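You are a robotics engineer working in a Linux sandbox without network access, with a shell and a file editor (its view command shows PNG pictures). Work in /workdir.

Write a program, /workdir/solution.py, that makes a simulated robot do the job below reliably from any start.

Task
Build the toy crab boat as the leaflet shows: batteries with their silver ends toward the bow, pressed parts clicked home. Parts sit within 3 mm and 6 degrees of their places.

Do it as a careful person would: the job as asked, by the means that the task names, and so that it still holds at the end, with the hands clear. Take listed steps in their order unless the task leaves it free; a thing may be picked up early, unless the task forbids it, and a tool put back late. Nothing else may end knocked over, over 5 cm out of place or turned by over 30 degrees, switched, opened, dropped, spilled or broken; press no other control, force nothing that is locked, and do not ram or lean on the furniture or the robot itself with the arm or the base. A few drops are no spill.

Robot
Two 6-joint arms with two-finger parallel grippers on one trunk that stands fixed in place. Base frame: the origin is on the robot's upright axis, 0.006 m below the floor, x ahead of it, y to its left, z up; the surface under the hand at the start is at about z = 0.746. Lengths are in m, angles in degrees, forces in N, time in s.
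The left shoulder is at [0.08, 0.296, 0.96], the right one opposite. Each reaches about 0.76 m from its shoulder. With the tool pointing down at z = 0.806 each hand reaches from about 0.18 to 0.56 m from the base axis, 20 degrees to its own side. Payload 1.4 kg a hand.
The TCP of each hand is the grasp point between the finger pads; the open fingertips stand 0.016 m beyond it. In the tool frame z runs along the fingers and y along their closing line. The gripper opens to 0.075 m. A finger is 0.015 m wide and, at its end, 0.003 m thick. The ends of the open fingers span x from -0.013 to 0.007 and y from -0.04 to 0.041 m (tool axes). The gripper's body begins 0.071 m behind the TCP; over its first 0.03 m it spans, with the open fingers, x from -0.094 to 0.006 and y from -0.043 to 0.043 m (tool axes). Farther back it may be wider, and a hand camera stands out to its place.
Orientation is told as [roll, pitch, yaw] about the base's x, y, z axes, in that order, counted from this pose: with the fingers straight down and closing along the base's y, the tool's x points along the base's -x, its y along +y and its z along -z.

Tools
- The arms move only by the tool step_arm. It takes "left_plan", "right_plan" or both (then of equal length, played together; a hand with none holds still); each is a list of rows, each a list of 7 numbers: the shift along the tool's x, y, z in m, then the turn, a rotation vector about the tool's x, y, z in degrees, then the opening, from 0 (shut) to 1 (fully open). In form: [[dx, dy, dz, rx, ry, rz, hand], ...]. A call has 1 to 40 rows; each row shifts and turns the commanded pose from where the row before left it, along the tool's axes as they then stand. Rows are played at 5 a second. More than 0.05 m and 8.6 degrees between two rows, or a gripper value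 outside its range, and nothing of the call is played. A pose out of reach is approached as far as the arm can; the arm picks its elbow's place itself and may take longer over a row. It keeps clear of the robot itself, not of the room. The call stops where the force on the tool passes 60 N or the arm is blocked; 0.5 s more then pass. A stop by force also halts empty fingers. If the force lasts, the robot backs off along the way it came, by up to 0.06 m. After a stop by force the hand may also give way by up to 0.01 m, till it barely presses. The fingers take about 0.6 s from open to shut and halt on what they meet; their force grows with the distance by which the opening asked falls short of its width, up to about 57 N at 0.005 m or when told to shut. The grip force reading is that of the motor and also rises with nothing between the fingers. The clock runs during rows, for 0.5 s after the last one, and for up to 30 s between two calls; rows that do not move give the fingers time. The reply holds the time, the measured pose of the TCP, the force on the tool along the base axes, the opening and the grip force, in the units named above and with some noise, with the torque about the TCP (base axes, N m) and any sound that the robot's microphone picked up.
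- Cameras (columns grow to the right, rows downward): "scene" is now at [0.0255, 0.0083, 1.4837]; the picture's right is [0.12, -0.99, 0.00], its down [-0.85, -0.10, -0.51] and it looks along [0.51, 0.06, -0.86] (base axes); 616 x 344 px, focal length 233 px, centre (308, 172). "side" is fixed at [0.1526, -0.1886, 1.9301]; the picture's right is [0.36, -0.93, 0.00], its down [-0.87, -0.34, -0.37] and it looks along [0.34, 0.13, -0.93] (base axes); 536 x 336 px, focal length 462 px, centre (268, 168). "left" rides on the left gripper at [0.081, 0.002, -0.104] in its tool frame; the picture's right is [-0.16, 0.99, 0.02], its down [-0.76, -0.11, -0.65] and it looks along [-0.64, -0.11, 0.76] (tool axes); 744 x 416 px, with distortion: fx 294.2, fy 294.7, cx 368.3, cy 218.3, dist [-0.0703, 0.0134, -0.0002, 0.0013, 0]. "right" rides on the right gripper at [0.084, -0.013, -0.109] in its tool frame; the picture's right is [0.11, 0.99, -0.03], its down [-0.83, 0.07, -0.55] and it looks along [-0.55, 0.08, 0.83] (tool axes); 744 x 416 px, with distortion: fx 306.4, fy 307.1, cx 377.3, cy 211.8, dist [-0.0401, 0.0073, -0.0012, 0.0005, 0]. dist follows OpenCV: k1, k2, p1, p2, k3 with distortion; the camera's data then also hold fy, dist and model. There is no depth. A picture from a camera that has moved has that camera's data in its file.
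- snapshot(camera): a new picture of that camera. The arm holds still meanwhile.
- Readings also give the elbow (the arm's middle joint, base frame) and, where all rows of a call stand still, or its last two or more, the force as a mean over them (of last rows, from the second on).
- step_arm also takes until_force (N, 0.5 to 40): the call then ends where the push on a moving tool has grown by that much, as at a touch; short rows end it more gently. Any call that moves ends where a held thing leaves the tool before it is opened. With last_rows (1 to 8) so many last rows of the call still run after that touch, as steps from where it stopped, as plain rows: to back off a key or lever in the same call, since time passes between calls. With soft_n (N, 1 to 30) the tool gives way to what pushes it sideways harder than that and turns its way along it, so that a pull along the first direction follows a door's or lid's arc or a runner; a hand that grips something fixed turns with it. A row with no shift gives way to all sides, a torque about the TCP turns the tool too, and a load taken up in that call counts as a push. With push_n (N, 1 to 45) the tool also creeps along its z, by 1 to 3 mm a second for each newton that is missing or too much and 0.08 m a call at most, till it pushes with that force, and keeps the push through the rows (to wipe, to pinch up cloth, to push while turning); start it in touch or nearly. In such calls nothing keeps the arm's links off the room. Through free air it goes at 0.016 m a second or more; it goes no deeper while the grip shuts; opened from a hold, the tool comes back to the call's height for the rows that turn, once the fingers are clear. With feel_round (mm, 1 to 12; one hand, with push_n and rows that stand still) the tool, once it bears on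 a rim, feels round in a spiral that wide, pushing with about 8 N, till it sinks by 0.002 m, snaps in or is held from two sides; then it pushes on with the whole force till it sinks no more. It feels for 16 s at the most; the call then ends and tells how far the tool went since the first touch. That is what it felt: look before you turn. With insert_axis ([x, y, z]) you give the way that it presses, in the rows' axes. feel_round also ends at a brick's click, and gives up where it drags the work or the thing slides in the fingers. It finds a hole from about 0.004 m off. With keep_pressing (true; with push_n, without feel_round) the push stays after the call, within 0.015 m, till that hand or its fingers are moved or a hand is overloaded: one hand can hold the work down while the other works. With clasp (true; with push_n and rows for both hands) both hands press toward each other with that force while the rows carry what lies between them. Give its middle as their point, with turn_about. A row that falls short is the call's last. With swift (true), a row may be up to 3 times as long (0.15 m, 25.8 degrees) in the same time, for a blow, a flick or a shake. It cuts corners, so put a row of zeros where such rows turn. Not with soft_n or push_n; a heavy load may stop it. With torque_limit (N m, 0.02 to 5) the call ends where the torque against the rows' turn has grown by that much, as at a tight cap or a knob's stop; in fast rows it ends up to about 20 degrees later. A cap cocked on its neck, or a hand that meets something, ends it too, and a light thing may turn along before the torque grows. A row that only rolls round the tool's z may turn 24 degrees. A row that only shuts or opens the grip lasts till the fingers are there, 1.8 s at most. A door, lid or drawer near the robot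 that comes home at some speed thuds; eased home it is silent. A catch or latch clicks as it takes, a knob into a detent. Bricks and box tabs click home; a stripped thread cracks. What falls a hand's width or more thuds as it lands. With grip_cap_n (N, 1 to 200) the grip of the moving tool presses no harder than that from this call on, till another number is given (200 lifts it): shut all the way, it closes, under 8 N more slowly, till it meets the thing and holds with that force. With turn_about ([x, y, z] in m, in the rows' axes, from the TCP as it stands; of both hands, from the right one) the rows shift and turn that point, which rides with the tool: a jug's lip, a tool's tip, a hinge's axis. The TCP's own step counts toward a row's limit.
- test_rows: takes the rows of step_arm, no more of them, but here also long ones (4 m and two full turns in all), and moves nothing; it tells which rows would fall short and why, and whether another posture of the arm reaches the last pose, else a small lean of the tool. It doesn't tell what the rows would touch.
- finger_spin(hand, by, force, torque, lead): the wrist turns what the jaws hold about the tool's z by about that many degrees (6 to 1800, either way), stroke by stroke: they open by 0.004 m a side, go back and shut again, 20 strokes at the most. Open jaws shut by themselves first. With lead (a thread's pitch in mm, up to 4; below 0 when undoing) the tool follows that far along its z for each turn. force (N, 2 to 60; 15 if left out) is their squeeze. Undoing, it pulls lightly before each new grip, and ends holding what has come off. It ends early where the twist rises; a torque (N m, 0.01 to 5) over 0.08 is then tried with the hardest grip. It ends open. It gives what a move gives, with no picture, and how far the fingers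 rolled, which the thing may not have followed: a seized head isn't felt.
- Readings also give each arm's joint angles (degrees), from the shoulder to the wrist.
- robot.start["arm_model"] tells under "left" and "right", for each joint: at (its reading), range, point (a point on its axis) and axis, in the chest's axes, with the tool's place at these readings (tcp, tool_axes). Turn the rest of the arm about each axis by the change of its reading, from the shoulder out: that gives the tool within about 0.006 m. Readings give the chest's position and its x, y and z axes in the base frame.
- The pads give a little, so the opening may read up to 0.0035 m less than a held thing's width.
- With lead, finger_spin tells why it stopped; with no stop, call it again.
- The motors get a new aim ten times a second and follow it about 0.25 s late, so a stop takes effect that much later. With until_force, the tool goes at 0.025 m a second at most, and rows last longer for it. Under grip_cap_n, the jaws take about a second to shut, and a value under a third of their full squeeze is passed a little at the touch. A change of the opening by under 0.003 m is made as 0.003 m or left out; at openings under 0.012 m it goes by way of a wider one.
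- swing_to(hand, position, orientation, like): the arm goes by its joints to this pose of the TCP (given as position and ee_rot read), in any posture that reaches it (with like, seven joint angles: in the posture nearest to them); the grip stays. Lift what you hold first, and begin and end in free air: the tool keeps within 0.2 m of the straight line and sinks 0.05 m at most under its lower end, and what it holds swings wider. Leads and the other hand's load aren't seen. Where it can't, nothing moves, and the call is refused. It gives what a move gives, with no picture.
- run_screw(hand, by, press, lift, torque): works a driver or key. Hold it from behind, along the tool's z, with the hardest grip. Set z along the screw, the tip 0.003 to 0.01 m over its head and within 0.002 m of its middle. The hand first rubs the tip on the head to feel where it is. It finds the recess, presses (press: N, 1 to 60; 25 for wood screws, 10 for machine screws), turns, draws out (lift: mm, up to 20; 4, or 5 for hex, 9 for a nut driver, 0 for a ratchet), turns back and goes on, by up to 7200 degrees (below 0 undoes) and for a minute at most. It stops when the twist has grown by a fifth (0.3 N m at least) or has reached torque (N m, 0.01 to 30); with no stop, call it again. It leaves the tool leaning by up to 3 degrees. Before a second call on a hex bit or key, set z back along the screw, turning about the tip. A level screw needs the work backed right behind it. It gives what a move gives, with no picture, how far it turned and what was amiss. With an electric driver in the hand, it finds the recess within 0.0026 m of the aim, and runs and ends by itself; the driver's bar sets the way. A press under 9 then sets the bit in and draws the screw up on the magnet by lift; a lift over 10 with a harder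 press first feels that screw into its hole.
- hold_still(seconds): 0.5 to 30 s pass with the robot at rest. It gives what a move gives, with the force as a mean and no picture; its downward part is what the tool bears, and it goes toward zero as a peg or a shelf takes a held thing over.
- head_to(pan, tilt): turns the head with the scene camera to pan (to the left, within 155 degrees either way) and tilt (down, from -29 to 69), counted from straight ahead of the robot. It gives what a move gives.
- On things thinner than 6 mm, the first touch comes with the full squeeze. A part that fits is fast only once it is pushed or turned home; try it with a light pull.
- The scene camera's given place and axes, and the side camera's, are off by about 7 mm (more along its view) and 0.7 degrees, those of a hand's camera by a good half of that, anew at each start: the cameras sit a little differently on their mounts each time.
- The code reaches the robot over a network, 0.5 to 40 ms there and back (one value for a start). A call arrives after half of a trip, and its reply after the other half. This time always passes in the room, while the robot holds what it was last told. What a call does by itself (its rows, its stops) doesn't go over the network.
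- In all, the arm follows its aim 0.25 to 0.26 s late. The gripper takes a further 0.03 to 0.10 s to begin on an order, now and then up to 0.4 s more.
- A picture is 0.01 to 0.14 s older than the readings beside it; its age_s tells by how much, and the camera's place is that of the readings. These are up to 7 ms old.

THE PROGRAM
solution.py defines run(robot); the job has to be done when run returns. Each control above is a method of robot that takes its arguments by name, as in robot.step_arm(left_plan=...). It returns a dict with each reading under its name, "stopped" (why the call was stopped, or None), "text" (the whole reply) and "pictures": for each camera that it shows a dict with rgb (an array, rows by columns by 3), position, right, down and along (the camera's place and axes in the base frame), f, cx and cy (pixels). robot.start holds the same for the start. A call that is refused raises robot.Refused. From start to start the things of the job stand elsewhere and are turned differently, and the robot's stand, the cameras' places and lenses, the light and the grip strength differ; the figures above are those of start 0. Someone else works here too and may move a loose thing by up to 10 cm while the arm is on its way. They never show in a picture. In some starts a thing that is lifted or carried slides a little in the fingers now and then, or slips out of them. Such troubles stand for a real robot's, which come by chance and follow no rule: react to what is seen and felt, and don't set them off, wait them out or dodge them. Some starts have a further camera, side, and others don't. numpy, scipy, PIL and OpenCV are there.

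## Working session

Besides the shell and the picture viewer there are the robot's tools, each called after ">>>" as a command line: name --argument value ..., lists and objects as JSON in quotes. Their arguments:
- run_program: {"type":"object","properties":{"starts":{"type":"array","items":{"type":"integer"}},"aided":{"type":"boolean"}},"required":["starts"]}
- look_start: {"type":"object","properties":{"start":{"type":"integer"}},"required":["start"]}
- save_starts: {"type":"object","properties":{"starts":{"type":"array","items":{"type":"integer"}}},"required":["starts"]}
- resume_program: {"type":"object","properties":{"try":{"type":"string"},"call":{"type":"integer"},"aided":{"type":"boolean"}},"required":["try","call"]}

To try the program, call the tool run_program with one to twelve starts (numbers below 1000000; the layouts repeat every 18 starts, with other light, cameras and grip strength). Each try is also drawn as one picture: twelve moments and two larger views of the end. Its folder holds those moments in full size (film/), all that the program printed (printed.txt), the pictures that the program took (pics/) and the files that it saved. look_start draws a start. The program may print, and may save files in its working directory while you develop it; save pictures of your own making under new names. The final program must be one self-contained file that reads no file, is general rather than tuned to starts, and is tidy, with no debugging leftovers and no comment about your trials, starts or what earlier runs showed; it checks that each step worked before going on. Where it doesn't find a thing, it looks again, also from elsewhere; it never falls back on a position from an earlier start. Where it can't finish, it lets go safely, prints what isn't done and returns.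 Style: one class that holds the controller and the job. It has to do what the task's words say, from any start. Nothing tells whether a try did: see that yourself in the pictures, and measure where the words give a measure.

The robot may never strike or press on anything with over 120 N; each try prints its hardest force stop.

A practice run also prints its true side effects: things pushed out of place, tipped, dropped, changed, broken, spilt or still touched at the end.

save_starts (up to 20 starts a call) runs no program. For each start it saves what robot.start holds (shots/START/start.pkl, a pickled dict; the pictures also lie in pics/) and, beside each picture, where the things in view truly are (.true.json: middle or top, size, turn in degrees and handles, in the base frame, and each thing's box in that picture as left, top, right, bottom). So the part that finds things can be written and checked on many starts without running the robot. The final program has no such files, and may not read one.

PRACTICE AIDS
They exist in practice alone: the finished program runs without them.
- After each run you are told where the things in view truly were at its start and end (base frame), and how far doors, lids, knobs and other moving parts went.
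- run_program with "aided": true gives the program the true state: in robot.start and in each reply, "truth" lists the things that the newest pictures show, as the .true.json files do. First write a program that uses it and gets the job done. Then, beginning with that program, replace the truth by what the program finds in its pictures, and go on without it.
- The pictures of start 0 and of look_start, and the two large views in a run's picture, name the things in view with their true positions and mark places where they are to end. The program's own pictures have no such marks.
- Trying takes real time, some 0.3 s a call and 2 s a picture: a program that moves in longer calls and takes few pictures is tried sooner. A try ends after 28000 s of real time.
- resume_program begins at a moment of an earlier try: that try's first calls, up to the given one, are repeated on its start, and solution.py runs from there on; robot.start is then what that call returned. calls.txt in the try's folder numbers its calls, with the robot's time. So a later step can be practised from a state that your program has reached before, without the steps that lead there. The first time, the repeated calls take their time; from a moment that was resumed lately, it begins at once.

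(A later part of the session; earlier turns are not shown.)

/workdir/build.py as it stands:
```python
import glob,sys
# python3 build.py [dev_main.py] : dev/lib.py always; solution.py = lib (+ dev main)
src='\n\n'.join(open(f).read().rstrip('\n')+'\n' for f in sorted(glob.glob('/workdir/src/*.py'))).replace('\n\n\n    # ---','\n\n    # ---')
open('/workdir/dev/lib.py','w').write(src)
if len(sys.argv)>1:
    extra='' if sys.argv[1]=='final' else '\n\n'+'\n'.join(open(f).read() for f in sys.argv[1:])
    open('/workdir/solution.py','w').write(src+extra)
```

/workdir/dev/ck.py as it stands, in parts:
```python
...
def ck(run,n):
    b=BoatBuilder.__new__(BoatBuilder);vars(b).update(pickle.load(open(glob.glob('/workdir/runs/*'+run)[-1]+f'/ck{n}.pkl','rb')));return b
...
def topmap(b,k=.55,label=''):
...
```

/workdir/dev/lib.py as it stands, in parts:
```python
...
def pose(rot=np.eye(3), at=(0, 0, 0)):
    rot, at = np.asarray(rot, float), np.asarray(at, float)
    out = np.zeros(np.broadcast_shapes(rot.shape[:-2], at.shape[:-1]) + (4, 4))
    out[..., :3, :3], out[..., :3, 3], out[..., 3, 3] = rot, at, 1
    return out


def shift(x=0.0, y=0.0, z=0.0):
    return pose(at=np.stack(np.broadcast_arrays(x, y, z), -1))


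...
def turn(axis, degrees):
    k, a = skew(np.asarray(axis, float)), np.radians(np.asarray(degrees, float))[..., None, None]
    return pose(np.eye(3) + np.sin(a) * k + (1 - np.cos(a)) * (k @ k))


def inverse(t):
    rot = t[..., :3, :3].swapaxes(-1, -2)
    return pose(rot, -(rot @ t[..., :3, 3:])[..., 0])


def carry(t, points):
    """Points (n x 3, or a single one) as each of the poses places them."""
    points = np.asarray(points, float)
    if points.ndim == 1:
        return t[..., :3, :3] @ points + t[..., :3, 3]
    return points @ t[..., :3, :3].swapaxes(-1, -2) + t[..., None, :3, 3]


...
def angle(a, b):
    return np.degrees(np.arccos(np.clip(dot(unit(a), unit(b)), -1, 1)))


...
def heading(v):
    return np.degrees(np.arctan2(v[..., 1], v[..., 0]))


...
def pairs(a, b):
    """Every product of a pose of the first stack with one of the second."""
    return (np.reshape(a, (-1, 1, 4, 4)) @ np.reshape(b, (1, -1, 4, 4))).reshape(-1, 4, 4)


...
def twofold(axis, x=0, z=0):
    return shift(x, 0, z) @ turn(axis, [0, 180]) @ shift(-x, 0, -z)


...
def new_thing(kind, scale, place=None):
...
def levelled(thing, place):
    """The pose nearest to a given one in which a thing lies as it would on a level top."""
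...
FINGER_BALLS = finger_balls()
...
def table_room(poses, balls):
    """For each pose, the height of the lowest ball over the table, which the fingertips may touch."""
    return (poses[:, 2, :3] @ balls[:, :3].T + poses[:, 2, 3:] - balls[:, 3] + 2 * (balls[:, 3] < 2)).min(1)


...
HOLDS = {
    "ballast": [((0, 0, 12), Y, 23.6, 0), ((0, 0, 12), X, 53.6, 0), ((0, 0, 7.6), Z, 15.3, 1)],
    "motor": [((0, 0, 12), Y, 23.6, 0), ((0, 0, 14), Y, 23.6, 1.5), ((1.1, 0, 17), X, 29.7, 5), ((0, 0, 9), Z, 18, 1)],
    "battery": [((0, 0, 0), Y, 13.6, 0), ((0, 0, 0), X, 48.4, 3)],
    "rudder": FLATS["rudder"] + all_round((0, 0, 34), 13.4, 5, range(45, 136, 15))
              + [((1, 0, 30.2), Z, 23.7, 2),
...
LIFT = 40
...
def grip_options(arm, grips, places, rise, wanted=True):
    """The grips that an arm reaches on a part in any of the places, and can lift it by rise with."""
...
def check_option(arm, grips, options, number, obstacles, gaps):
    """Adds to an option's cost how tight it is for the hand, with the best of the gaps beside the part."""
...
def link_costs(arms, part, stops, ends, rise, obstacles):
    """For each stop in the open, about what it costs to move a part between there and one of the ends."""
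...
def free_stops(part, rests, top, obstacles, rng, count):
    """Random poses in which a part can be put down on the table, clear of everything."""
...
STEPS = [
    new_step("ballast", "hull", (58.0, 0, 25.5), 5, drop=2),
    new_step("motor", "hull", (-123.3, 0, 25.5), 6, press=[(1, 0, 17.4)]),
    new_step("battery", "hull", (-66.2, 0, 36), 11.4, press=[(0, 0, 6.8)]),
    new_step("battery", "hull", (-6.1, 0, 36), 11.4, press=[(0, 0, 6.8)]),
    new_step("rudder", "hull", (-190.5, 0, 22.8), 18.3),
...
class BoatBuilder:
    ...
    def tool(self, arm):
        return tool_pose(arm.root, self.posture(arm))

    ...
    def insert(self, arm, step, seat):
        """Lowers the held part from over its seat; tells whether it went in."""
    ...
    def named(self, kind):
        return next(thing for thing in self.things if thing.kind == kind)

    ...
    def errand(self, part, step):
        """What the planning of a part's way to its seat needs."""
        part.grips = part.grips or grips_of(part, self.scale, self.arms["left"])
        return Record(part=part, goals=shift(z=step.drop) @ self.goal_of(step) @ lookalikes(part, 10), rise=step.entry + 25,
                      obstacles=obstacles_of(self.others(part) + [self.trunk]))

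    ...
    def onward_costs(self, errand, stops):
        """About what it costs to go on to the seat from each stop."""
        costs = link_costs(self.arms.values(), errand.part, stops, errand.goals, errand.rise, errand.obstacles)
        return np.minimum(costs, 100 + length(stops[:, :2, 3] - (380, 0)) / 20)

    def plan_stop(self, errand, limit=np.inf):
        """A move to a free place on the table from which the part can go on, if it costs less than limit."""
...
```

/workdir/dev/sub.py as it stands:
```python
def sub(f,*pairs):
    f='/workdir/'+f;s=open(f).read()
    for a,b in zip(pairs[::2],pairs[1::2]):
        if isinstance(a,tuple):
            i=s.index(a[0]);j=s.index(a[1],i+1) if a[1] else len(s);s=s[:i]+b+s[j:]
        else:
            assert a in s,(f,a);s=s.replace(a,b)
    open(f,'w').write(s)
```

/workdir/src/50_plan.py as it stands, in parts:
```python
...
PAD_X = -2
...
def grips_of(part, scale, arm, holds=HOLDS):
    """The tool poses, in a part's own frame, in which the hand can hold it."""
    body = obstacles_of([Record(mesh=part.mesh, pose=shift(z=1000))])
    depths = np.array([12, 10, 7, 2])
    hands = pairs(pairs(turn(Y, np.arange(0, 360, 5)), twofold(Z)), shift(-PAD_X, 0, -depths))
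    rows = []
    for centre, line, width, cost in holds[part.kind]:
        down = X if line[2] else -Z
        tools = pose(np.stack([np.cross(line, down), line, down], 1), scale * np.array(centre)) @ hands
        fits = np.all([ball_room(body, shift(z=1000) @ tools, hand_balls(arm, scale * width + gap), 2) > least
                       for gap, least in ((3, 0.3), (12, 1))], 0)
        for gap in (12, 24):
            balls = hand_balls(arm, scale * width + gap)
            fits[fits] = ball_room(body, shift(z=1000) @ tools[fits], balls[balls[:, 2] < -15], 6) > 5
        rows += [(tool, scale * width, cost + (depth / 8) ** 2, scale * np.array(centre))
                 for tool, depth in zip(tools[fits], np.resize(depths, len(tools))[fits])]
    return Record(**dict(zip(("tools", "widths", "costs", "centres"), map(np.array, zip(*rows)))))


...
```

>>> run_program --starts '[53,41,28]' --aided true

```text
start 53: the program ran to its end; ended at 3531 s after 1792 calls; force stops 0; side effects: none; picture: runs/041_start53/film.png
truly, at the start (base frame, m): ballast bar middle [0.344, 0.305, 0.744], turned 72.0 degrees; toy creel middle [0.386, 0.221, 0.749], turned 130.0 degrees; toy creel middle [0.532, 0.28, 0.749], turned -47.0 degrees; fish hatch middle [0.504, 0.205, 0.746], turned -144.0 degrees; winch drum middle [0.694, 0.152, 0.747], turned 177.0 degrees; wheelhouse middle [0.678, -0.246, 0.758], turned 76.0 degrees; smoke stack middle [0.309, -0.137, 0.754], turned -141.0 degrees; boat mast middle [0.522, 0.244, 0.743], turned 87.0 degrees; life ring middle [0.528, -0.266, 0.741], turned -119.0 degrees; boat rudder middle [0.588, 0.31, 0.741], turned 83.0 degrees; battery middle [0.46, 0.399, 0.743], turned 62.0 degrees; battery middle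 [0.683, 0.037, 0.743], turned 113.0 degrees; boat motor middle [0.424, 0.313, 0.745], turned -66.0 degrees; boat deck middle [0.409, -0.083, 0.748], turned -92.0 degrees; cabin roof middle [0.46, -0.402, 0.748], turned -118.0 degrees; red side light middle [0.403, -0.316, 0.743], turned 42.0 degrees
truly, at the end (base frame, m): ballast bar middle [0.566, -0.14, 0.771], turned 90.0 degrees; toy creel middle [0.565, 0.019, 0.826], turned -90.0 degrees; toy creel middle [0.565, 0.061, 0.826], turned -90.0 degrees; fish hatch middle [0.566, -0.024, 0.824], turned -89.0 degrees; winch drum middle [0.565, -0.067, 0.829], turned 90.0 degrees; wheelhouse middle [0.566, -0.128, 0.835], turned -90.0 degrees; smoke stack middle [0.566, -0.112, 0.88], turned 134.0 degrees; boat mast middle [0.566, -0.178, 0.882], turned 90.0 degrees; life ring middle [0.566, -0.209, 0.818], turned 92.0 degrees; boat rudder middle [0.337, 0.171, 0.741], turned -164.0 degrees; battery middle [0.566, -0.012, 0.774], turned -90.0 degrees; battery middle [0.654, 0.032, 0.743], turned 114.0 degrees; boat motor middle [0.565, 0.053, 0.772], turned -89.0 degrees; boat deck middle [0.566, -0.08, 0.821], turned -90.0 degrees; cabin roof middle [0.566, -0.128, 0.862], turned -90.0 degrees

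start 41: the program ran to its end; ended at 2572 s after 1359 calls; force stops 0; side effects: none; picture: runs/041_start41/film.png
truly, at the start (base frame, m): ballast bar middle [0.662, -0.022, 0.743], turned -72.0 degrees; toy creel middle [0.334, 0.213, 0.748], turned 180.0 degrees; toy creel middle [0.717, 0.404, 0.748], turned 33.0 degrees; fish hatch middle [0.349, 0.335, 0.745], turned -9.0 degrees; winch drum middle [0.664, 0.076, 0.746], turned 86.0 degrees; wheelhouse middle [0.705, -0.238, 0.757], turned 174.0 degrees; smoke stack middle [0.459, -0.207, 0.753], turned -3.0 degrees; boat mast middle [0.399, 0.121, 0.805], turned -114.0 degrees; life ring middle [0.407, -0.427, 0.739], turned 153.0 degrees; boat rudder middle [0.423, 0.252, 0.757], turned -12.0 degrees; battery middle [0.706, 0.303, 0.742], turned -178.0 degrees; battery middle [0.705, 0.237, 0.742], turned 45.0 degrees; boat motor middle [0.479, 0.17, 0.744], turned -82.0 degrees; boat deck middle [0.361, -0.121, 0.747], turned -89.0 degrees; cabin roof middle [0.462, -0.606, 0.746], turned 141.0 degrees; red side light middle [0.505, -0.427, 0.741], turned -130.0 degrees
truly, at the end (base frame, m): ballast bar middle [0.555, -0.196, 0.77], turned 93.0 degrees; toy creel middle [0.547, -0.031, 0.828], turned -87.0 degrees; toy creel middle [0.544, 0.012, 0.828], turned -87.0 degrees; fish hatch middle [0.549, -0.076, 0.825], turned -87.0 degrees; winch drum middle [0.55, -0.119, 0.83], turned 93.0 degrees; wheelhouse middle [0.555, -0.183, 0.836], turned -87.0 degrees; smoke stack middle [0.553, -0.166, 0.883], turned 7.0 degrees; boat mast middle [0.557, -0.234, 0.885], turned -85.0 degrees; life ring middle [0.558, -0.267, 0.819], turned -67.0 degrees; boat rudder middle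 [0.54, 0.085, 0.781], turned -87.0 degrees; battery middle [0.548, -0.063, 0.774], turned -87.0 degrees; battery middle [0.551, -0.127, 0.774], turned -87.0 degrees; boat motor middle [0.545, 0.004, 0.772], turned -87.0 degrees; boat deck middle [0.552, -0.133, 0.822], turned -87.0 degrees; cabin roof middle [0.555, -0.183, 0.865], turned -87.0 degrees; red side light middle [0.575, -0.203, 0.874], turned 31.0 degrees

start 28: the program ran to its end; ended at 3463 s after 2162 calls; force stops 0; side effects: none; picture: runs/041_start28/film.png
truly, at the start (base frame, m): ballast bar middle [0.564, 0.084, 0.745], turned 178.0 degrees; toy creel middle [0.493, 0.27, 0.75], turned -150.0 degrees; toy creel middle [0.577, 0.396, 0.75], turned -159.0 degrees; fish hatch middle [0.305, -0.567, 0.747], turned -171.0 degrees; winch drum middle [0.482, 0.389, 0.748], turned -41.0 degrees; wheelhouse middle [0.227, -0.449, 0.759], turned -45.0 degrees; smoke stack middle [0.391, -0.206, 0.755], turned -10.0 degrees; boat mast middle [0.588, 0.22, 0.816], turned -4.0 degrees; life ring middle [0.247, -0.367, 0.742], turned 95.0 degrees; boat rudder middle [0.503, 0.203, 0.759], turned -54.0 degrees; battery middle [0.64, 0.342, 0.749], turned 107.0 degrees; battery middle [0.743, 0.233, 0.744], turned 62.0 degrees; boat motor middle [0.439, 0.193, 0.746], turned 1.0 degrees; boat deck middle [0.318, -0.054, 0.749], turned -104.0 degrees; cabin roof middle [0.352, -0.418, 0.749], turned 120.0 degrees; red side light middle [0.45, -0.51, 0.743], turned -158.0 degrees
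truly, at the end (base frame, m): ballast bar middle [0.499, -0.193, 0.773], turned -100.0 degrees; toy creel middle [0.534, 0.01, 0.829], turned 80.0 degrees; toy creel middle [0.527, -0.032, 0.829], turned 80.0 degrees; fish hatch middle [0.519, -0.076, 0.827], turned -100.0 degrees; winch drum middle [0.512, -0.118, 0.832], turned -100.0 degrees; wheelhouse middle [0.501, -0.18, 0.837], turned -100.0 degrees; smoke stack middle [0.504, -0.163, 0.884], turned -143.0 degrees; boat mast middle [0.493, -0.23, 0.886], turned 80.0 degrees; life ring middle [0.488, -0.261, 0.82], turned -121.0 degrees; boat rudder middle [0.547, 0.081, 0.783], turned -100.0 degrees; battery middle [0.511, -0.126, 0.776], turned -99.0 degrees; battery middle [0.522, -0.063, 0.776], turned -100.0 degrees; boat motor middle [0.533, 0.002, 0.774], turned -100.0 degrees; boat deck middle [0.51, -0.132, 0.824], turned -100.0 degrees; cabin roof middle [0.501, -0.18, 0.866], turned -100.0 degrees
```

```bash
cd /workdir && dev/sm 041 | cut -c1-700
```

```text
## 041_start28
 70:explored True 1.062 []
70 ballast: <70L c13 w57> <104R c12 w57> x in m[-0.1 0.1 0.4 -0.3 0.2 0.5] 
158 motor: <158L c20 w32> !snap in m[0 0 0 0 0 0.] 
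226 battery: <226L c17 w15> 251:slid True 22 [1.3 6.4] s14 locT <264L c15 w14> in !snap PT[7] m[0 0 0 0 0 0.] 
313 battery: <313L c29 w14> 332:slid True 3 [4.7 4] in !snap PT[3] m[0 0 0 0 0 0.] 
357 rudder: <357L c8 w4> <375L c11 w4> 378:noappr nopick s14 locT <384L c14 w25> !(left hand): the held thing left the t 398:NO WAY left [-13 43.5 87.2 48.7 2.2 75] [-12.9 43.4 88.4 48. 398:LOST s14 locT <404L c16 w25> <421L c18 w25> <443R c14 w25> <462R c32 w45> <480L c12 w4> in m[0.8 0.4 -0.8 0.2 -1.4 1.6] 
513 gather: 
513 deck: <513R c9 w49> in !snap PT[7] 555:boat [0 0 0.] m[0 0 0 0 0 0.] 
555 creel: <555L c8 w41> 568:slid True 2 [4.2 3] <574R c11 w41> x x x x x x x x PF[3] in m[-2.4 -0.1 4.3 -0.2 9.6 2.5] <773R c12 w41> x x x x x x x x x x PF[3] in m[1.9 -0.1 -0 -0.3 -8.9 -0.1] <1025R c14 w41> x x x x x x x x x x x in m[-0.5 0.1 0.2 -0.1 0.2 -0.3] 
1258 creel: <1258L c8 w41> <1283R c12 w41> in m[-0.5 -0.3 -0.4 -0.1 0.3 0.2] 
1327 drum: <1327L c13 w18> x x x x PF[3] in m[-0 -0.4 0.3 -0.4 -0.1 -0.4] 
1397 hatch: <1397R c11 w12> in m[0.3 -0.4 0.6 -0.4 0.1 -0] 
1432 ring: <1432R c13 w37> in m[-0.7 0.4 -0.4 -0.1 -0.3 0.2] 
1467 mast: <1467L c10 w8> <1493R c10 w8> 1512:slid True 22 [1.6 1.6] x x x x x x x x x x 1708:slid False 22 [8.5 19.7] 1714:slid True 22 [9.8 16.1] s14 locT <1727R c21 w8> in m[-0.2 0.1 0.2 -0.2 0.3 -0.3] 
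1764 wheelhouse: <1764R c12 w4> !right hand out of reach, approached as x x x x x PF[3] in m[0.1 -0.1 0.2 0.3 -0.3 0.4] 
1849 roof: <1849R c10 w12> in PF[18] m[0.2 0.5 3.5 -0.9 -0.5 -0.1] 1904:tamp !snap PT[40] m[0 0 0 0 0 0.] 
1927 red light: <1927R c14 w13> <1944L c23 w13> in !snap PT[12] m[0 0 0 0 0 0.] 
1999 green light: <1999L c26 w13> in !snap PT[12] m[0 0 0 0 0 0.] 
2032 stack: <2032R c9 w23> !thud !(right hand): the held thing left the  2047:NO WAY right [17.4 14.6 111.4 65.4 4.1 13.4] [18.9 44.1 56.9 2047:LOST s14 s50 s14 locT <2062L c19 w23> x x PF[3] in m[-0 -0.2 0.6 -0.2 -0.5 -0.3] 
 m[-0.2 0.1 0.1 -0.2 -0.9 6.6]
2131 rudder: 2131:swivel m[0.4 0.6 -0.2 0.2 -1.6 0.8] 
 m[-0.5 -0.1 0.4 -0 0.2 -0.4]
2160 mast: 
 2160:LEFT 0 end 2160 3454 4369
## 041_start41
 70:explored True 1.073 []
70 ballast: 70:RAKE ballast right c-1 [-0 -70.] [660.3 -41.6 0.4] up[-0 0 1 s14 locT 87:RAKE ballast right c-5 [-0 -70.] [661.1 -42.8 -0.2] up[-0 -0 s14 locT 109:RAKE ballast right c-3 [-0 -60.] [660.1 -49.9 -0.1] up[-0 0  locT 126:RAKE ballast right c-2 [12 -69.] [658.5 -64.4 -0.1] up[-0 -0 locT <151R c21 w59> locT <189R c11 w25> 208:boat [6 -0 0.1] x x x x x x in m[-0.1 0.3 0.2 -0 0 -0.3] 
278 motor: <278L c19 w25> !(left hand): the held thing left the t 291:LOST nopick s14 locT <300L c20 w25> in PF[18] m[0.1 0 1.2 -0 -0.1 0.4] 340:tamp !snap PT[33] m[0 0 0 0 0 0.] 
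360 battery: <360L c20 w15> <381R c24 w15> in !snap PT[18] m[0 0 0 0 0 0.] 
420 battery: <420L c31 w52> 445:slid True 6 [9.3 6.2] <451R c17 w15> in !snap PT[18] m[0 0 0 0 0 0.] 
498 rudder: <498L c10 w4> x x in m[0.5 0.1 -0.8 0.2 -1.2 -0.2] 
555 gather: <555R c7 w18> s14 locT <582L c21 w19> <605R c13 w54> <625R c7 w18> s14 locT 
651 deck: <651R c10 w50> 673:boat [0 0 0.] in !snap PT[12] 706:boat [0 0 0.] m[0 0 0 0 0 0.] 
706 creel: <706R c15 w41> !right hand out of reach, approached as 709:NO WAY right [75.6 67.7 47.4 56.9 -27.9 104.4] [75.7 69 46.6 709:noappr nopick <709R c15 w41> !right hand out of reach, approached as 712:NO WAY right [75.5 67.6 47.4 57 -27.9 104.4] [75.7 69 46.6 5 712:noappr nopick <712R c16 w41> !right hand out of reach, approached as 715:NO WAY right [75.5 67.6 47.4 56.9 -27.9 104.4] [75.7 69 46.6 715:noappr nopick <715R c16 w41> !right hand out of reach, approached as 718:NO WAY right [75.5 67.6 47.4 56.9 -27.9 104.5] [75.7 69 46.6 718:noappr nopick <718R c18 w41> !right hand out of reach, approached as 721:NO WAY right [75.5 67.6 47.4 56.9 -27.9 104.5] [75.7 69 46.6 721:noappr nopick
796 creel: <796L c22 w41> x x x x x in m[0.1 0 0.2 0.1 -0.1 0.3] 
873 drum: <873R c14 w19> in m[-0.2 -0.3 0.2 0.3 0 0] 
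907 hatch: <907L c14 w12> 924:slid True 3 [6.1 1] 932:slid True 22 [0.7 0.8] x x x in m[0.3 0.2 0.3 0.6 0 -0.1] 
982 ring: <982R c12 w38> in m[0.4 0.8 -0.3 -0.3 -0.2 0.3] 
1017 mast: <1017R c12 w7> in m[0 -0.1 0.3 0.1 0.2 10.4] 1054:swivel m[-0.2 -0.1 0.5 0.2 0.4 2.8] 
1073 wheelhouse: <1073R c11 w4> 1089:slid True 9 [5.7 3] in m[-0.1 0 -0.1 0 0.1 -0.2] 
1110 roof: <1110R c11 w12> in !snap PT[3] m[0 0 0 0 0 0.] 
1163 red light: <1163R c13 w14> <1183R c23 w14> in !snap PT[18] m[0 0 0 0 0 0.] 
1236 green light: <1236R c22 w14> x in !snap PT[12] m[0 0 0 0 0 0.] 
1302 stack: <1302R c10 w23> x in m[0.3 -0.4 0.5 -0.2 -0.1 -0] 
 m[0.9 0.4 -0.9 -0.4 -1.7 0.3]
1349 rudder: 
 m[-0.4 -0.4 0.2 0.1 0.1 2.1]
1357 mast: 
 1357:LEFT 0 end 1357 2559 3015
## 041_start53
 70:explored True 1.038 []
70 ballast: <70L c9 w56> <90R c12 w56> x in m[-0.4 -0.3 0.2 0.4 -0.4 -0.4] 
142 motor: <142L c24 w24> 163:slid True 22 [0.8 1.9] in !snap PT[18] m[0 0 0 0 0 0.] 
181 battery: <181L c18 w14> in !snap PT[18] m[0 0 0 0 0 0.] 
227 battery: 227:RAKE battery left c3 [-22 61.] [677 22.3 7.2] up[0 -0 1.] hd s14 locT 249:RAKE battery left c3 [-17 47.] [674.1 24.4 6.9] up[0 0 1.] h s14 locT 270:RAKE battery left c1 [-20 35.] [674.5 23.9 7] up[0 -0 1.] hd s14 locT 290:RAKE battery left c-1 [-17 47.] [673.8 24.8 7.1] up[0 -0 1.] s14 locT 308:RAKE battery left c-3 [-17 47.] [673.1 27 7.2] up[0 0 1.] hd s14 locT 331:RAKE battery left c1 [-12 69.] [673.1 26.2 6.9] up[0 -0 1.]  s14 locT 350:RAKE battery left c4 [-5 14.] [660.2 22.2 7.2] up[0 -0 1.] h locT 368:RAKE battery left c5 [-5 14.] [659.9 21.6 7.1] up[0 0 1.] hd locT 388:RAKE battery left c4 [-7 19.] [659.8 21.9 7.2] up[0 0 1.] hd locT 406:RAKE battery left c7 [-5 14.]
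498 rudder: <498L c17 w25> <518L c16 w25> <535L c15 w25> <555L c15 w25> <572L c17 w25> <599L c19 w25> <620L c17 w25> <641L c19 w25> <658L c20 w25> 679:slid True 2 [5.6 1.4] <685L c21 w44> <702L c21 w44> <719L c17 w25> <738L c21 w25> <756L c23 w44> <773L c17 w25> <800L c19 w25> <818L c20 w25> <836L c24 w25> 860:SKIPPED 
860 gather: <860R c16 w3> locT 
894 deck: <894R c11 w51> in !snap PT[12] m[0 0 0 0 0 0.] 
939 creel: <939L c8 w40> <960L c15 w40> in m[-0 -0.2 -0.1 -0 0.1 -0.1] 
998 creel: <998L c18 w40> in m[-0.2 -0.1 -0.2 -0.1 -0.1 -0] 
1044 drum: <1044R c11 w18> x in m[-0.1 -0.4 0.6 0.5 -0.1 0.2] 
1084 hatch: <1084L c17 w12> x x x x x 1198:NOFIT s14 locT <1218R c12 w12> in m[0.1 0 0.3 0.4 0.3 0.6] 
1263 ring: <1263R c14 w36> in m[0.6 0.5 -0 -0.1 0.2 -0.1] 
1301 mast: <1301L c21 w7> <1330R c12 w7> in m[-0.5 -0.1 0.3 -0.2 -0.3 -0.3] 
1374 wheelhouse: <1374R c13 w3> in m[0.1 0 0.2 0.2 0.2 -0.1] 
1422 roof: <1422R c11 w12> 1439:boat [2.7 1.4 0] in !snap PT[12] m[0 0 0 0 0 0.] 
1458 red light: <1458R c25 w13> in !snap PT[12] m[0 0 0 0 0 0.] 
1511 green light: <1511R c26 w13> 1534:NOWATCH 1536:slid True 22 [1.3 1.8] 1545:slid True 22 [0.2 0.8] x x in !snap PT[12] m[0 0 0 0 0 0.] 
1575 stack: <1575R c10 w22> x x x x x x x x x in m[-0.2 0.3 0.6 0.2 0.2 -0.2] 
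 m[0.1 0.4 0.9 -0.1 -0.1 -78.6] unsure
1731 rudder: s14 s50 s14 s140 s120 s120 1782:SKIPPED 
 m[0.2 0.5 0.4 0.1 -0.1 -0.1]
1790 mast: 
 1790:LEFT 0 end 1790 3520 3979
```

```bash
cd /workdir && dev/lg 041_start53 498 860 | grep "pick \|locate" | cut -c1-170; dev/lg 041_start53 227 498 | grep "RAKE\|pick " | cut -c1-110; grep -n '"rudder"' -A8 src/35_shapes.py | head -30
```

```text
498 locate True [648 18.4 7.2] up[0 -0 1] hd112
498 pick rudder [611.5 308.7 6.8] up[0.1 -1 0] hd82 left c17 w25 op41 tilt 8>8 to[324.6 288.9 6.9]
518 pick rudder [323 288.9 6.9] up[0.1 -1 -0] hd-160 left c16 w25 op41 tilt 3>3 to[366.2 296.8 6.9]
535 pick rudder [364.5 295.6 6.9] up[0.1 -1 -0] hd-110 left c15 w25 op41 tilt 2>2 to[353.9 253.1 6.9]
555 pick rudder [354.2 253.9 6.9] up[0.1 -1 -0] hd-33 left c15 w25 op41 tilt 2>2 to[363.4 144.5 6.9]
572 pick rudder [362.1 143.9 6.9] up[0.1 -1 -0] hd50 left c17 w25 op41 tilt 23>23 to[580.7 129 6.9]
599 pick rudder [579.4 128.7 6.9] up[0.1 -1 -0] hd0 left c19 w25 op41 tilt 23>23 to[434.8 141.3 6.9]
620 pick rudder [434.2 141.4 6.9] up[0.1 -1 -0] hd-107 left c17 w25 op41 tilt 2>2 to[396 260.8 6.9]
641 pick rudder [398.1 261.7 6.9] up[0.1 -1 -0] hd-42 left c19 w25 op41 tilt 2>2 to[345.8 258.5 6.9]
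658 pick rudder [348.1 258.3 6.9] up[0.1 -1 -0] hd-40 left c20 w25 op41 tilt 23>23 to[458.5 114.3 6.9]
685 pick rudder [458.8 114.5 6.9] up[0.1 -1 -0] hd-44 left c21 w44 op60 tilt 0>0 to[398.9 256.1 6.9]
702 pick rudder [397.9 256 6.9] up[0.1 -1 -0] hd-16 left c21 w44 op60 tilt 0>0 to[329.3 182.3 6.9]
719 pick rudder [326.2 183 6.9] up[0.1 -1 -0] hd167 left c17 w25 op41 tilt 2>2 to[389.8 268.4 6.9]
738 pick rudder [389.3 268.7 6.9] up[0.1 -1 -0] hd-100 left c21 w25 op41 tilt 2>2 to[476.9 125 6.9]
756 pick rudder [476.3 124.1 6.9] up[0.1 -1 -0] hd18 left c23 w44 op60 tilt 10>10 to[482 164 6.9]
773 pick rudder [483.2 164.2 6.9] up[0.1 -1 -0] hd104 left c17 w25 op41 tilt 27>27 to[604.3 176.6 6.9]
800 pick rudder [603.8 175.9 6.9] up[0.1 -1 -0] hd130 left c19 w25 op41 tilt 27>27 to[572.4 180.3 6.9]
818 pick rudder [573.7 179.9 6.9] up[0.1 -1 -0] hd180 left c20 w25 op41 tilt 27>27 to[587 183.1 6.9]
836 pick rudder [588.4 182.4 6.9] up[0.1 -1 -0] hd148 left c24 w25 op41 tilt 17>17 to[317.5 181.8 6.9]
860 pick wheelhouse [665.5 -260.8 -0.1] up[0 0 1] hd75 right c16 w3 op19 tilt 30>30 to[365 -388.2 0]
227 RAKE battery left c3 [-22 61] [677 22.3 7.2] up[0 -0 1] hd112
249 RAKE battery left c3 [-17 47] [674.1 24.4 6.9] up[0 0 1] hd112
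270 RAKE battery left c1 [-20 35] [674.5 23.9 7] up[0 -0 1] hd112
290 RAKE battery left c-1 [-17 47] [673.8 24.8 7.1] up[0 -0 1] hd112
308 RAKE battery left c-3 [-17 47] [673.1 27 7.2] up[0 0 1] hd112
331 RAKE battery left c1 [-12 69] [673.1 26.2 6.9] up[0 -0 1] hd112
350 RAKE battery left c4 [-5 14] [660.2 22.2 7.2] up[0 -0 1] hd112
368 RAKE battery left c5 [-5 14] [659.9 21.6 7.1] up[0 0 1] hd112
388 RAKE battery left c4 [-7 19] [659.8 21.9 7.2] up[0 0 1] hd112
406 RAKE battery left c7 [-5 14] [659.5 21.8 7.4] up[0 0 1] hd112
430 RAKE battery left c5 [-5 14] [658.9 22.9 7.1] up[0 0 1] hd112
447 RAKE battery left c2 [0 70] [655.7 21.1 7.4] up[0 0 1] hd112
470 pick drum [691.4 136.8 11] up[0 -0 1] hd-5 left c18 w54 op70 tilt 45>5 to[398.4 139.9 11.1]
498 pick rudder [611.5 308.7 6.8] up[0.1 -1 0] hd82 left c17 w25 op41 tilt 8>8 to[324.6 288.9 6.9]
172:    "rudder": design(rudder_shape(), usual=3),
173-    "stack": design(stack_shape(), axis=Z, mimics=twofold(X, z=17.5)),
174-    "drum": design(drum_shape(), twofold(Z), Y),
175-    "motor": design(motor_shape(), twofold(X, z=9), mimics=twofold(Z, 1.1)),
176-    "mast": design(mast_shape(), twofold(Z), usual=2),
177-    "red light": design(light_shape("red lamp"), axis=Z, usual=2),
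178-    "green light": design(light_shape("green lamp"), axis=Z, usual=2),
179-}
180-
```

```bash
cd /workdir/dev && python3 -c "
from ck import *
b=ck('041_start53',227);cv2.imwrite('v.png',topmap(b,.8,53))"
```

```text
(no output)
```

View /workdir/dev/v.png

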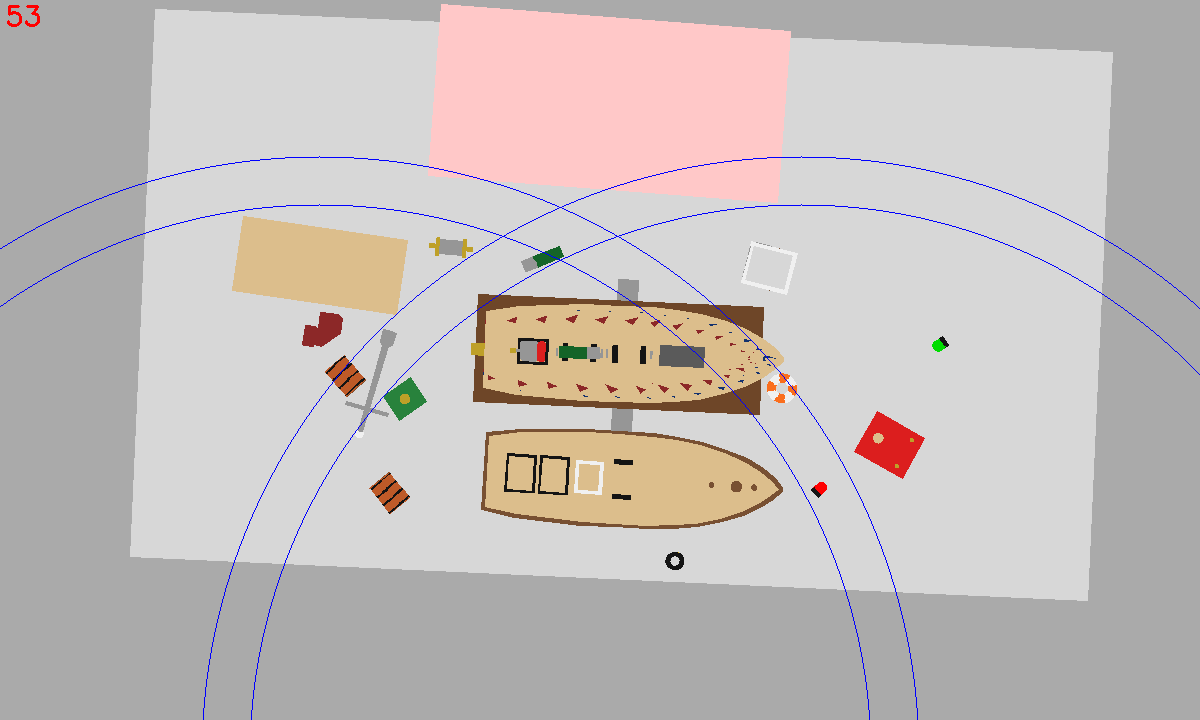

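```bash
cd /workdir && grep -n "def rudder_shape" -A8 src/35_shapes.py; sed -n 196,212p src/35_shapes.py; dev/lg 041_start53 227 350 | cut -c1-120 | head -50
```

```text
81:def rudder_shape():
82-    radius, bore, foot, thick, aft, crown, fore = 6.7, 3.0, 18.3, 1.8, -35.8, 40.1, -9.0
83-    blade = [(-30.8, 0), (fore, 0), (fore, 20), (-6, 20), (-6, crown), (-16.0, crown), (aft, 22.0), (aft, 4.1)]
84-    return [lathe("oxide", [(radius, foot), (radius, 42), (bore, 42), (bore, foot)], hollow=True),
85-            slab("oxide", blade, -thick, thick, ALONG_Y)]
86-
87-
88-def creel_shape():
89-    base, half, spring, top, end, hoop, band = 4, 15.0, 10.5, 26.7, 19.2, 6.0, 1.2
def resting_poses(thing):
    """The ways in which a thing can lie on a level top, with its middle over the origin; the upright way first."""
    corners = thing.mesh.corners
    a, b, c = corners[thing.mesh.faces.T]
    volumes = dot(a, np.cross(b, c))
    centre = volumes @ (a + b + c) / 4 / volumes.sum()
    planes = ConvexHull(corners - centre).equations
    feet = -planes[:, :3] * planes[:, 3:]
    steady = -planes[(feet @ planes[:, :3].T + planes[:, 3]).max(1) < 1e-6, :3]
    ups, turns = [Z], lookalikes(thing, 10)[:, :3, :3]
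    for way in (Y, -Y, X, -X, -Z):
        up = steady[(steady @ way).argmax()]
        if angle(up, way) < 25 and angle((turns @ up)[:, None], np.array(ups)).min() > 35:
            ups.append(up)
    rests = np.array([pose(Rotation.align_vectors([Z], [up])[0].as_matrix()) for up in ups])
    middles = carry(rests, thing.mesh.middle)
    return shift(-middles[:, 0], -middles[:, 1], -carry(rests, corners)[..., 2].min(1)) @ rests
227 refit [59 68] [67 283] mv [0.1 0.1 0] 0.6 c [-0.3 -0 0.2] [-0.1 -0.2 -0.1]
227 misfit [0 0 0 0 0 0]
227 ===== battery True
227 ===== battery
227 RAKE battery left c3 [-22 61] [677 22.3 7.2] up[0 -0 1] hd112
230 refit [42] [18] mv [0.3 0.6 0] 2.4 c
235 refit [0] [0] mv [-0 -0 -0] 0.0 c
241 refit [0] [0] mv [-0 -0 -0] 0.0 c
249 search 14 2 0.71
249 locate True [674.1 24.4 6.9] up[0 0 1] hd112
249 RAKE battery left c3 [-17 47] [674.1 24.4 6.9] up[0 0 1] hd112
252 refit [0] [0] mv [-0 0 0] 0.0 c
258 refit [0] [0] mv [-0 0 0] 0.0 c
262 refit [0] [0] mv [-0 0 0] 0.0 c
270 search 14 2 0.71
270 locate True [674.5 23.9 7] up[0 -0 1] hd112
270 RAKE battery left c1 [-20 35] [674.5 23.9 7] up[0 -0 1] hd112
273 refit [0] [0] mv [0 0 0] 0.0 c
276 refit [0] [0] mv [0 0 0] 0.0 c
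282 refit [0] [0] mv [0 0 0] 0.0 c
290 search 14 2 0.65
290 locate True [673.8 24.8 7.1] up[0 -0 1] hd112
290 RAKE battery left c-1 [-17 47] [673.8 24.8 7.1] up[0 -0 1] hd112
293 refit [43] [11] mv [0.2 -0.1 0] 0.1 c
296 refit [0] [0] mv [0 0 0] 0.0 c
300 refit [0] [0] mv [0 0 0] 0.0 c
308 search 14 2 0.69
308 locate True [673.1 27 7.2] up[0 0 1] hd112
308 RAKE battery left c-3 [-17 47] [673.1 27 7.2] up[0 0 1] hd112
311 refit [0] [0] mv [0 0 0] 0.0 c
313 refit [0] [0] mv [0 0 0] 0.0 c
319 settle 5 2.6
320 refit [0] [0] mv [0 0 0] 0.0 c
331 search 14 2 0.67
331 locate True [673.1 26.2 6.9] up[0 -0 1] hd112
331 RAKE battery left c1 [-12 69] [673.1 26.2 6.9] up[0 -0 1] hd112
334 refit [0] [0] mv [0 0 -0] 0.0 c
338 refit [0] [0] mv [0 0 -0] 0.0 c
342 refit [0] [0] mv [0 0 -0] 0.0 c
350 search 14 2 0.71
350 locate True [660.2 22.2 7.2] up[0 -0 1] hd112
350 RAKE battery left c4 [-5 14] [660.2 22.2 7.2] up[0 -0 1] hd112
```

```bash
cd /workdir/dev && cat > t10.py <<'EOF'
from ck import *
for n in (498,518,535,555,572,599,620,685):
    b=ck('041_start53',n);p=b.named('rudder');st=STEPS[4];p.grips=None;e=b.errand(p,st);t=time.time()
    stops=free_stops(p,p.rests[:1],b.top,e.obstacles,b.rng,400)
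    tw=link_costs(b.arms.values(),p,stops,p.pose[None],LIFT,e.obstacles);on=b.onward_costs(e,stops)
    g=p.grips;w=g.widths>40
    o=[grip_options(a,g,p.pose[None],LIFT,w) for a in b.arms.values()]
    print(n,'hd%.0f'%heading(p.pose[:3,0]),len(stops),np.isfinite(tw).sum(),(on<100).sum(),np.sort(tw+on)[:4],[np.unique(angle(g.tools[x.grip][:,:3,2],-Z).round())[:4] for x in o],'%.0fs'%(time.time()-t))
print(w.sum(),np.unique(angle(g.tools[w][:,:3,2],-Z).round()))
for a in b.arms.values():
    x=grip_options(a,g,stops,LIFT,w);print(np.unique(angle(g.tools[x.grip][:,:3,2],-Z).round(),return_counts=True))
    x=grip_options(a,g,e.goals,e.rise,w);print(np.unique(angle(g.tools[x.grip][:,:3,2],-Z).round(),return_counts=True))
print(p.rests[:,2,:3])
EOF
timeout 500 python3 t10.py
```

```text
498 hd82 400 0 253 [inf inf inf inf] [array([45., 50., 55., 60.]), array([], dtype=float64)] 1s
518 hd-160 400 0 254 [inf inf inf inf] [array([55., 60., 65., 70.]), array([], dtype=float64)] 1s
535 hd-110 400 0 243 [inf inf inf inf] [array([65., 70., 75., 80.]), array([], dtype=float64)] 2s
555 hd-33 400 0 237 [inf inf inf inf] [array([55., 60., 65., 70.]), array([130., 135.])] 2s
572 hd50 400 0 239 [inf inf inf inf] [array([45., 50., 55., 60.]), array([ 85.,  90.,  95., 100.])] 2s
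599 hd0 400 0 251 [inf inf inf inf] [array([45., 50., 55., 60.]), array([], dtype=float64)] 1s
620 hd-107 400 0 249 [inf inf inf inf] [array([ 85.,  90.,  95., 100.]), array([], dtype=float64)] 2s
685 hd-44 400 0 246 [inf inf inf inf] [array([70., 75., 80., 85.]), array([120., 125., 130., 135.])] 2s
1152 [  0.   5.  10.  15.  20.  25.  30.  35.  40.  45.  50.  55.  60.  65.  70.  75.  80.  85.  90.  95. 100. 105. 110. 115. 120. 125. 130. 135. 140. 145. 150. 155. 160. 165. 170. 175. 180.]
(array([ 0.,  5., 10., 15., 20., 25., 30., 35., 40., 45., 50.]), array([2531, 5019, 4938, 4755, 4538, 4215, 3844, 3541, 3351, 2003, 1843]))
(array([15., 20., 25., 30., 35., 40., 45., 50., 55., 60.]), array([8, 8, 8, 8, 8, 8, 8, 8, 8, 4]))
(array([ 0.,  5., 10., 15., 20., 25., 30., 35., 40., 45., 50.]), array([1155, 2352, 2367, 2343, 2307, 2229, 2148, 2022, 1831, 1113, 1067]))
(array([50., 55., 60.]), array([4, 4, 4]))
[[ 0.   0.   1. ]
 [ 0.1  1.  -0. ]
 [ 0.1 -1.  -0. ]
 [ 0.2  0.  -1. ]]
```

```bash
cd /workdir/dev && cat > t10.py <<'EOF'
from ck import *
b=ck('041_start53',498);p=b.named('rudder');st=STEPS[4];p.grips=None;e=b.errand(p,st);t=time.time()
g=p.grips;w=g.widths>40
def desc(i): T=g.tools[i];return (int(round(np.degrees(np.arctan2(T[1,2],-T[2,2])))),'camup' if T[2,0]>0 else 'camdn',int(round(carry(inverse(T),g.centres[i])[2])),round(float(g.centres[i][1]),1))
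def feas(a,places,rise):
    x=grip_options(a,g,places,rise,w&(abs(angle(g.tools[:,:3,2],-Z)-50)<18));R={}
    for n in np.argsort(x.cost):
        k=desc(x.grip[n])
        if R.get(k,[0,np.inf])[0]<3: check_option(a,g,x,n,e.obstacles,(3.5,2));R[k]=[R.get(k,[0])[0]+1,min(R.get(k,[0,np.inf])[1],x.cost[n]),(x.grip==x.grip[n]).sum()]
    return {k:(round(v[1]),int(v[2])) for k,v in R.items() if np.isfinite(v[1])}
a=b.arms['left']
up=feas(a,free_stops(p,p.rests[:1],b.top,e.obstacles,b.rng,200),LIFT)
ly=feas(a,free_stops(p,p.rests[2:3],b.top,e.obstacles,b.rng,200),LIFT)
go=feas(a,e.goals,e.rise);gr=feas(b.arms['right'],e.goals,e.rise)
for k in sorted(ly): print(k,ly[k],up.get(k),go.get(k),gr.get(k))
EOF
timeout 500 python3 t10.py; grep -n "^FINGER" -A4 ../src/*.py | head -12
```

```text
(45, 'camup', 12, -1.8) (10, 67) None None None
(50, 'camup', 12, -1.8) (9, 71) None None None
(55, 'camdn', 12, -1.8) (8, 49) None None None
(55, 'camup', 12, -1.8) (8, 72) None None None
(60, 'camdn', 12, -1.8) (8, 55) None None None
(60, 'camup', 12, -1.8) (7, 75) None None None
(65, 'camdn', 12, -1.8) (7, 63) None None None
(65, 'camup', 12, -1.8) (7, 78) None None None
../src/37_robot.py:4:FINGER = np.array([(-58, -94, 6.3, 2.8, 23), (-50, -76, 6.3, 2.5, 22), (-40, -57, 6.3, 1.8, 19),
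../src/37_robot.py-5-                   (-30, -44, 6.3, 1.2, 14.5), (-20, -34, 6.3, .7, 10), (-10, -25, 6.3, .4, 6),
../src/37_robot.py-6-                   (0, -18, 6.3, .2, 4.2), (10, -11, 5.5, 0, 2.5), (15.5, -6, 3, 0, 1.2)])
../src/37_robot.py-7-
../src/37_robot.py-8-
--
../src/37_robot.py:16:FINGER_MESHES = {side: mesh_of(finger_shape(side, 0.8)) for side in (1, -1)}
../src/37_robot.py-17-PALM_MESH = mesh_of([block("robot", -44, 0, 106, 132, -95, -56), block("robot", -44, 0, 80, 80, -230, -95),
../src/37_robot.py-18-                     block("robot", 30, 0, 100, 24, -135, -112)])
../src/37_robot.py-19-CAMERA_MESH = mesh_of([block("robot", 0, 0, 44, 44, -34, 4)])
../src/37_robot.py-20-LINK_MESHES = {1: mesh_of([rod("robot", 58, -50, 314)]), 2: mesh_of([rod("robot", 58, -50, 302, turn(Y, 76.2))]),
--
```

```bash
cd /workdir && cat > /tmp/e1.py <<'EOF'
import sys;sys.path.insert(0,'/workdir/dev')
from sub import sub
sub('src/50_plan.py',
'''    depths = np.array([12, 10, 7, 2])
    hands = pairs(pairs(turn(Y, np.arange(0, 360, 5)), twofold(Z)), shift(-PAD_X, 0, -depths))
''','''    depths, leans = np.array([12, 10, 7, 2]), np.r_[0:360:5, 42.5:360:90, 47.5:360:90]
    hands = pairs(pairs(turn(Y, leans), twofold(Z)), shift(-PAD_X, 0, -depths))
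''')
EOF
python3 /tmp/e1.py && python3 build.py && cd dev && cat > t10.py <<'EOF'
from ck import *
for n,sc in ((498,1.04),(518,.92),(535,.96),(555,1),(572,1.08),(599,.92),(620,.92),(685,1.04)):
    b=ck('041_start53',n);p=b.named('rudder');st=STEPS[4];q=new_thing('rudder',sc);p.mesh,p.rests=q.mesh,q.rests;p.grips=grips_of(p,sc,b.arms['left']);p.pose=levelled(p,p.pose);t=time.time();o=[]
    for i in range(4):
        m=b.plan_stop(b.errand(p,st));p.pose=m.goal;o.append('%s c%.0f w%.0f'%(m.arm.hand,m.cost,m.width))
        if p.pose[2,2]>.9: break
    print(n,sc,o,'%.0fs'%(time.time()-t))
EOF
timeout 570 python3 t10.py; ./lg 041_start41 706 796 | cut -c1-150 | grep -v refit | tail -22;  ./pq 041_start41 706 712; grep -n "JOINT_LOW\b.*=\|JOINT_HIGH.*=" ../src/*.py | head -3; grep -n "def joint_room" -A6 ../src/10_arm.py
```

```text
498 1.04 ['left c28 w44'] 1s
518 0.92 ['left c15 w22', 'left c15 w22', 'left c15 w22', 'left c15 w22'] 12s
535 0.96 ['left c15 w23', 'left c15 w23', 'left c15 w23', 'left c15 w23'] 12s
555 1 ['left c14 w24', 'left c14 w24', 'left c14 w24', 'left c30 w42'] 13s
572 1.08 ['left c34 w46'] 1s
599 0.92 ['left c18 w22', 'left c17 w22', 'left c19 w22', 'left c17 w22'] 12s
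620 0.92 ['left c15 w22', 'left c15 w22', 'left c15 w22', 'left c17 w22'] 12s
685 1.04 ['left c15 w25', 'left c29 w44'] 5s
718 pick creel [338.6 202.6 -0.5] up[0 -0 1] hd178 right c18 w41 op57 tilt 30>30 to[544.1 -44.7 81.1]
719 ! right hand out of reach, approached as far as the arm can: row 1 (row 1: the arm would meet the robot's body; short by 0.004 m and 1.0 degrees)
721 NO WAY right [75.5 67.6 47.4 56.9 -27.9 104.5] [75.7 69 46.6 57.2 -28.2 104.4]
721 noappr
721 picked False op 58.1 0.1
721 pick creel [338.6 202.6 -0.5] up[0 -0 1] hd178 right c18 w41 op57 tilt 30>30 to[544.1 -44.7 81.1]
722 ! right hand out of reach, approached as far as the arm can: row 2 (row 2: the arm would meet the robot's body; short by 0.004 m and 1.0 degrees)
724 NO WAY right [75.5 67.6 47.3 56.9 -27.9 104.5] [75.7 69 46.6 57.2 -28.2 104.4]
724 noappr
724 picked False op 58.1 0.0
724 pick creel [338.6 202.6 -0.5] up[0 -0 1] hd178 left c8 w41 op57 tilt 1>0 to[372.7 -7.4 0]
737 picked True op 41.1 37.3
746 pick creel [372 -7.3 0] up[0 0 1] hd-145 right c13 w41 op57 tilt 40>40 to[544.1 -44.7 81.1]
757 picked True op 41.1 37.8
774 settle 10 2.9
785 settle 9 1.1
790 pressed False [3] op 41.1
790 inserted True [1.4 0.4 0.4 -1.3 -1.3 -0.5] entry 5.8
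796 misfit [0 -0 0.3 -0.1 -0 0.1]
796 ===== creel True
796 ===== creel
796 pick creel [725.8 383.5 -0.1] up[0 -0 1] hd32 left c22 w41 op57 tilt 51>50 to[544.2 -3.1 80.9]
709 glid r q [76.9 66.9 47.1 55.5 -27.2 104.2] left [0.1 -0.1 0.4 -0.3 0.1 0.1] F [0.8 1.8 -0.4]
712 glid r q [76.9 66.9 47. 55.6 -27.2 104.2] left [0.1 0.1 0.1 -0.1 -0.1 0.1] F [-0.7 0. 0.8]
../src/10_arm.py:8:JOINT_LOW = np.array([-110, -60, 26, -86, -84, -116])
../src/10_arm.py:9:JOINT_HIGH = np.array([110, 115, 168, 86, 84, 116])
89:def joint_room(joints):
90-    """How far the tightest joint is from its limit."""
91-    return np.minimum(joints - JOINT_LOW, JOINT_HIGH - joints).min(-1)
92-
93-
94-def reach_doubt(joints):
95-    """How unsure the readings are of the reach of a nearly straight arm."""
```

```bash
cd /workdir/dev && cat > t11.py <<'EOF'
from ck import *
import lib
b=ck('041_start53',498);p=b.named('rudder');st=STEPS[4]
for sc in (.92,1.):
 for y0,z0 in ((1.7,19),(2.3,19),(2.9,19)):
  HOLDS['rudder']=[((-14.5, y0 * side, z0), turn(Z, -8 * side)[:3, 0], 42.4, 8) for side in (1, -1)]
  q=new_thing('rudder',sc);p.mesh,p.rests=q.mesh,q.rests;p.grips=grips_of(p,sc,b.arms['left']);e=b.errand(p,st);t=time.time()
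  g=p.grips;w=g.widths>30
  def desc(i): T=g.tools[i];return (int(round(np.degrees(np.arctan2(T[1,2],-T[2,2])))),'U' if T[2,0]>0 else 'D',int(round(carry(inverse(T),g.centres[i])[2])))
  def feas(a,places,rise):
    x=grip_options(a,g,places,rise,w&(abs(angle(g.tools[:,:3,2],-Z)-47)<9)&(g.centres[:,1]<0));R={}
    for n in np.argsort(x.cost):
        k=desc(x.grip[n])
        if R.get(k,[0,np.inf])[0]<3: check_option(a,g,x,n,e.obstacles,(3.5,2));R[k]=[R.get(k,[0])[0]+1,min(R.get(k,[0,np.inf])[1],x.cost[n]),(x.grip==x.grip[n]).sum(),table_room(x.tool[n][None],FINGER_BALLS)[0]]
    return {k:(round(v[1]),int(v[2]),round(float(v[3]),1)) for k,v in R.items() if np.isfinite(v[1])}
  a=b.arms['left']
  up=feas(a,free_stops(p,p.rests[:1],b.top,e.obstacles,b.rng,200),LIFT)
  ly=feas(a,free_stops(p,p.rests[2:3],b.top,e.obstacles,b.rng,200),LIFT)
  print(sc,y0,z0,[(k,ly[k],up.get(k)) for k in sorted(ly)])
EOF
timeout 500 python3 t11.py
```

```text
0.92 1.7 19 [((45, 'U', 12), (13, 67, 1.5), None), ((47, 'U', 12), (13, 70, 1.5), None), ((50, 'U', 12), (12, 71, 1.6), None), ((55, 'D', 12), (10, 47, 1.8), None), ((55, 'U', 12), (10, 71, 1.8), None)]
0.92 2.3 19 [((42, 'U', 12), (12, 58, 2.0), (8, 47, 3.1)), ((45, 'U', 12), (11, 60, 2.0), None), ((47, 'U', 12), (10, 62, 2.1), None), ((50, 'U', 12), (10, 63, 2.2), None), ((55, 'D', 12), (9, 51, 2.4), None), ((55, 'U', 12), (9, 66, 2.3), None)]
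0.92 2.9 19 [((42, 'U', 12), (10, 69, 2.5), (8, 50, 3.1)), ((45, 'U', 12), (10, 70, 2.6), None), ((47, 'U', 12), (9, 74, 2.6), None), ((50, 'U', 12), (9, 79, 2.7), None), ((55, 'D', 10), (13, 61, 1.3), None), ((55, 'D', 12), (8, 61, 2.9), None), ((55, 'U', 12), (8, 82, 2.9), None)]
1.0 1.7 19 [((42, 'U', 12), (12, 58, 1.9), (7, 40, 4.7)), ((45, 'U', 12), (11, 61, 2.0), None), ((47, 'U', 12), (10, 63, 2.0), None), ((50, 'U', 12), (10, 65, 2.1), None), ((55, 'D', 12), (9, 52, 2.3), None), ((55, 'U', 12), (9, 68, 2.3), None)]
1.0 2.3 19 [((42, 'U', 12), (10, 50, 2.5), (7, 45, 4.7)), ((45, 'U', 12), (10, 54, 2.6), None), ((47, 'U', 12), (9, 55, 2.6), None), ((50, 'U', 12), (9, 56, 2.7), None), ((55, 'D', 10), (13, 42, 1.3), None), ((55, 'D', 12), (8, 42, 2.9), None), ((55, 'U', 10), (15, 55, 1.3), None), ((55, 'U', 12), (8, 55, 2.9), None)]
1.0 2.9 19 [((42, 'U', 10), (13, 53, 1.8), (8, 36, 3.2)), ((42, 'U', 12), (9, 52, 3.1), (7, 37, 4.7)), ((45, 'U', 10), (12, 56, 1.8), None), ((45, 'U', 12), (9, 56, 3.2), None), ((47, 'U', 10), (12, 59, 1.8), None), ((47, 'U', 12), (8, 59, 3.2), None), ((50, 'U', 10), (11, 64, 1.8), None), ((50, 'U', 12), (8, 64, 3.3), None), ((55, 'D', 10), (10, 53, 1.9), None), ((55, 'D', 12), (7, 53, 3.5), None), ((55, 'U', 10), (10, 66, 1.9), None), ((55, 'U', 12), (7, 66, 3.5), None)]
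```

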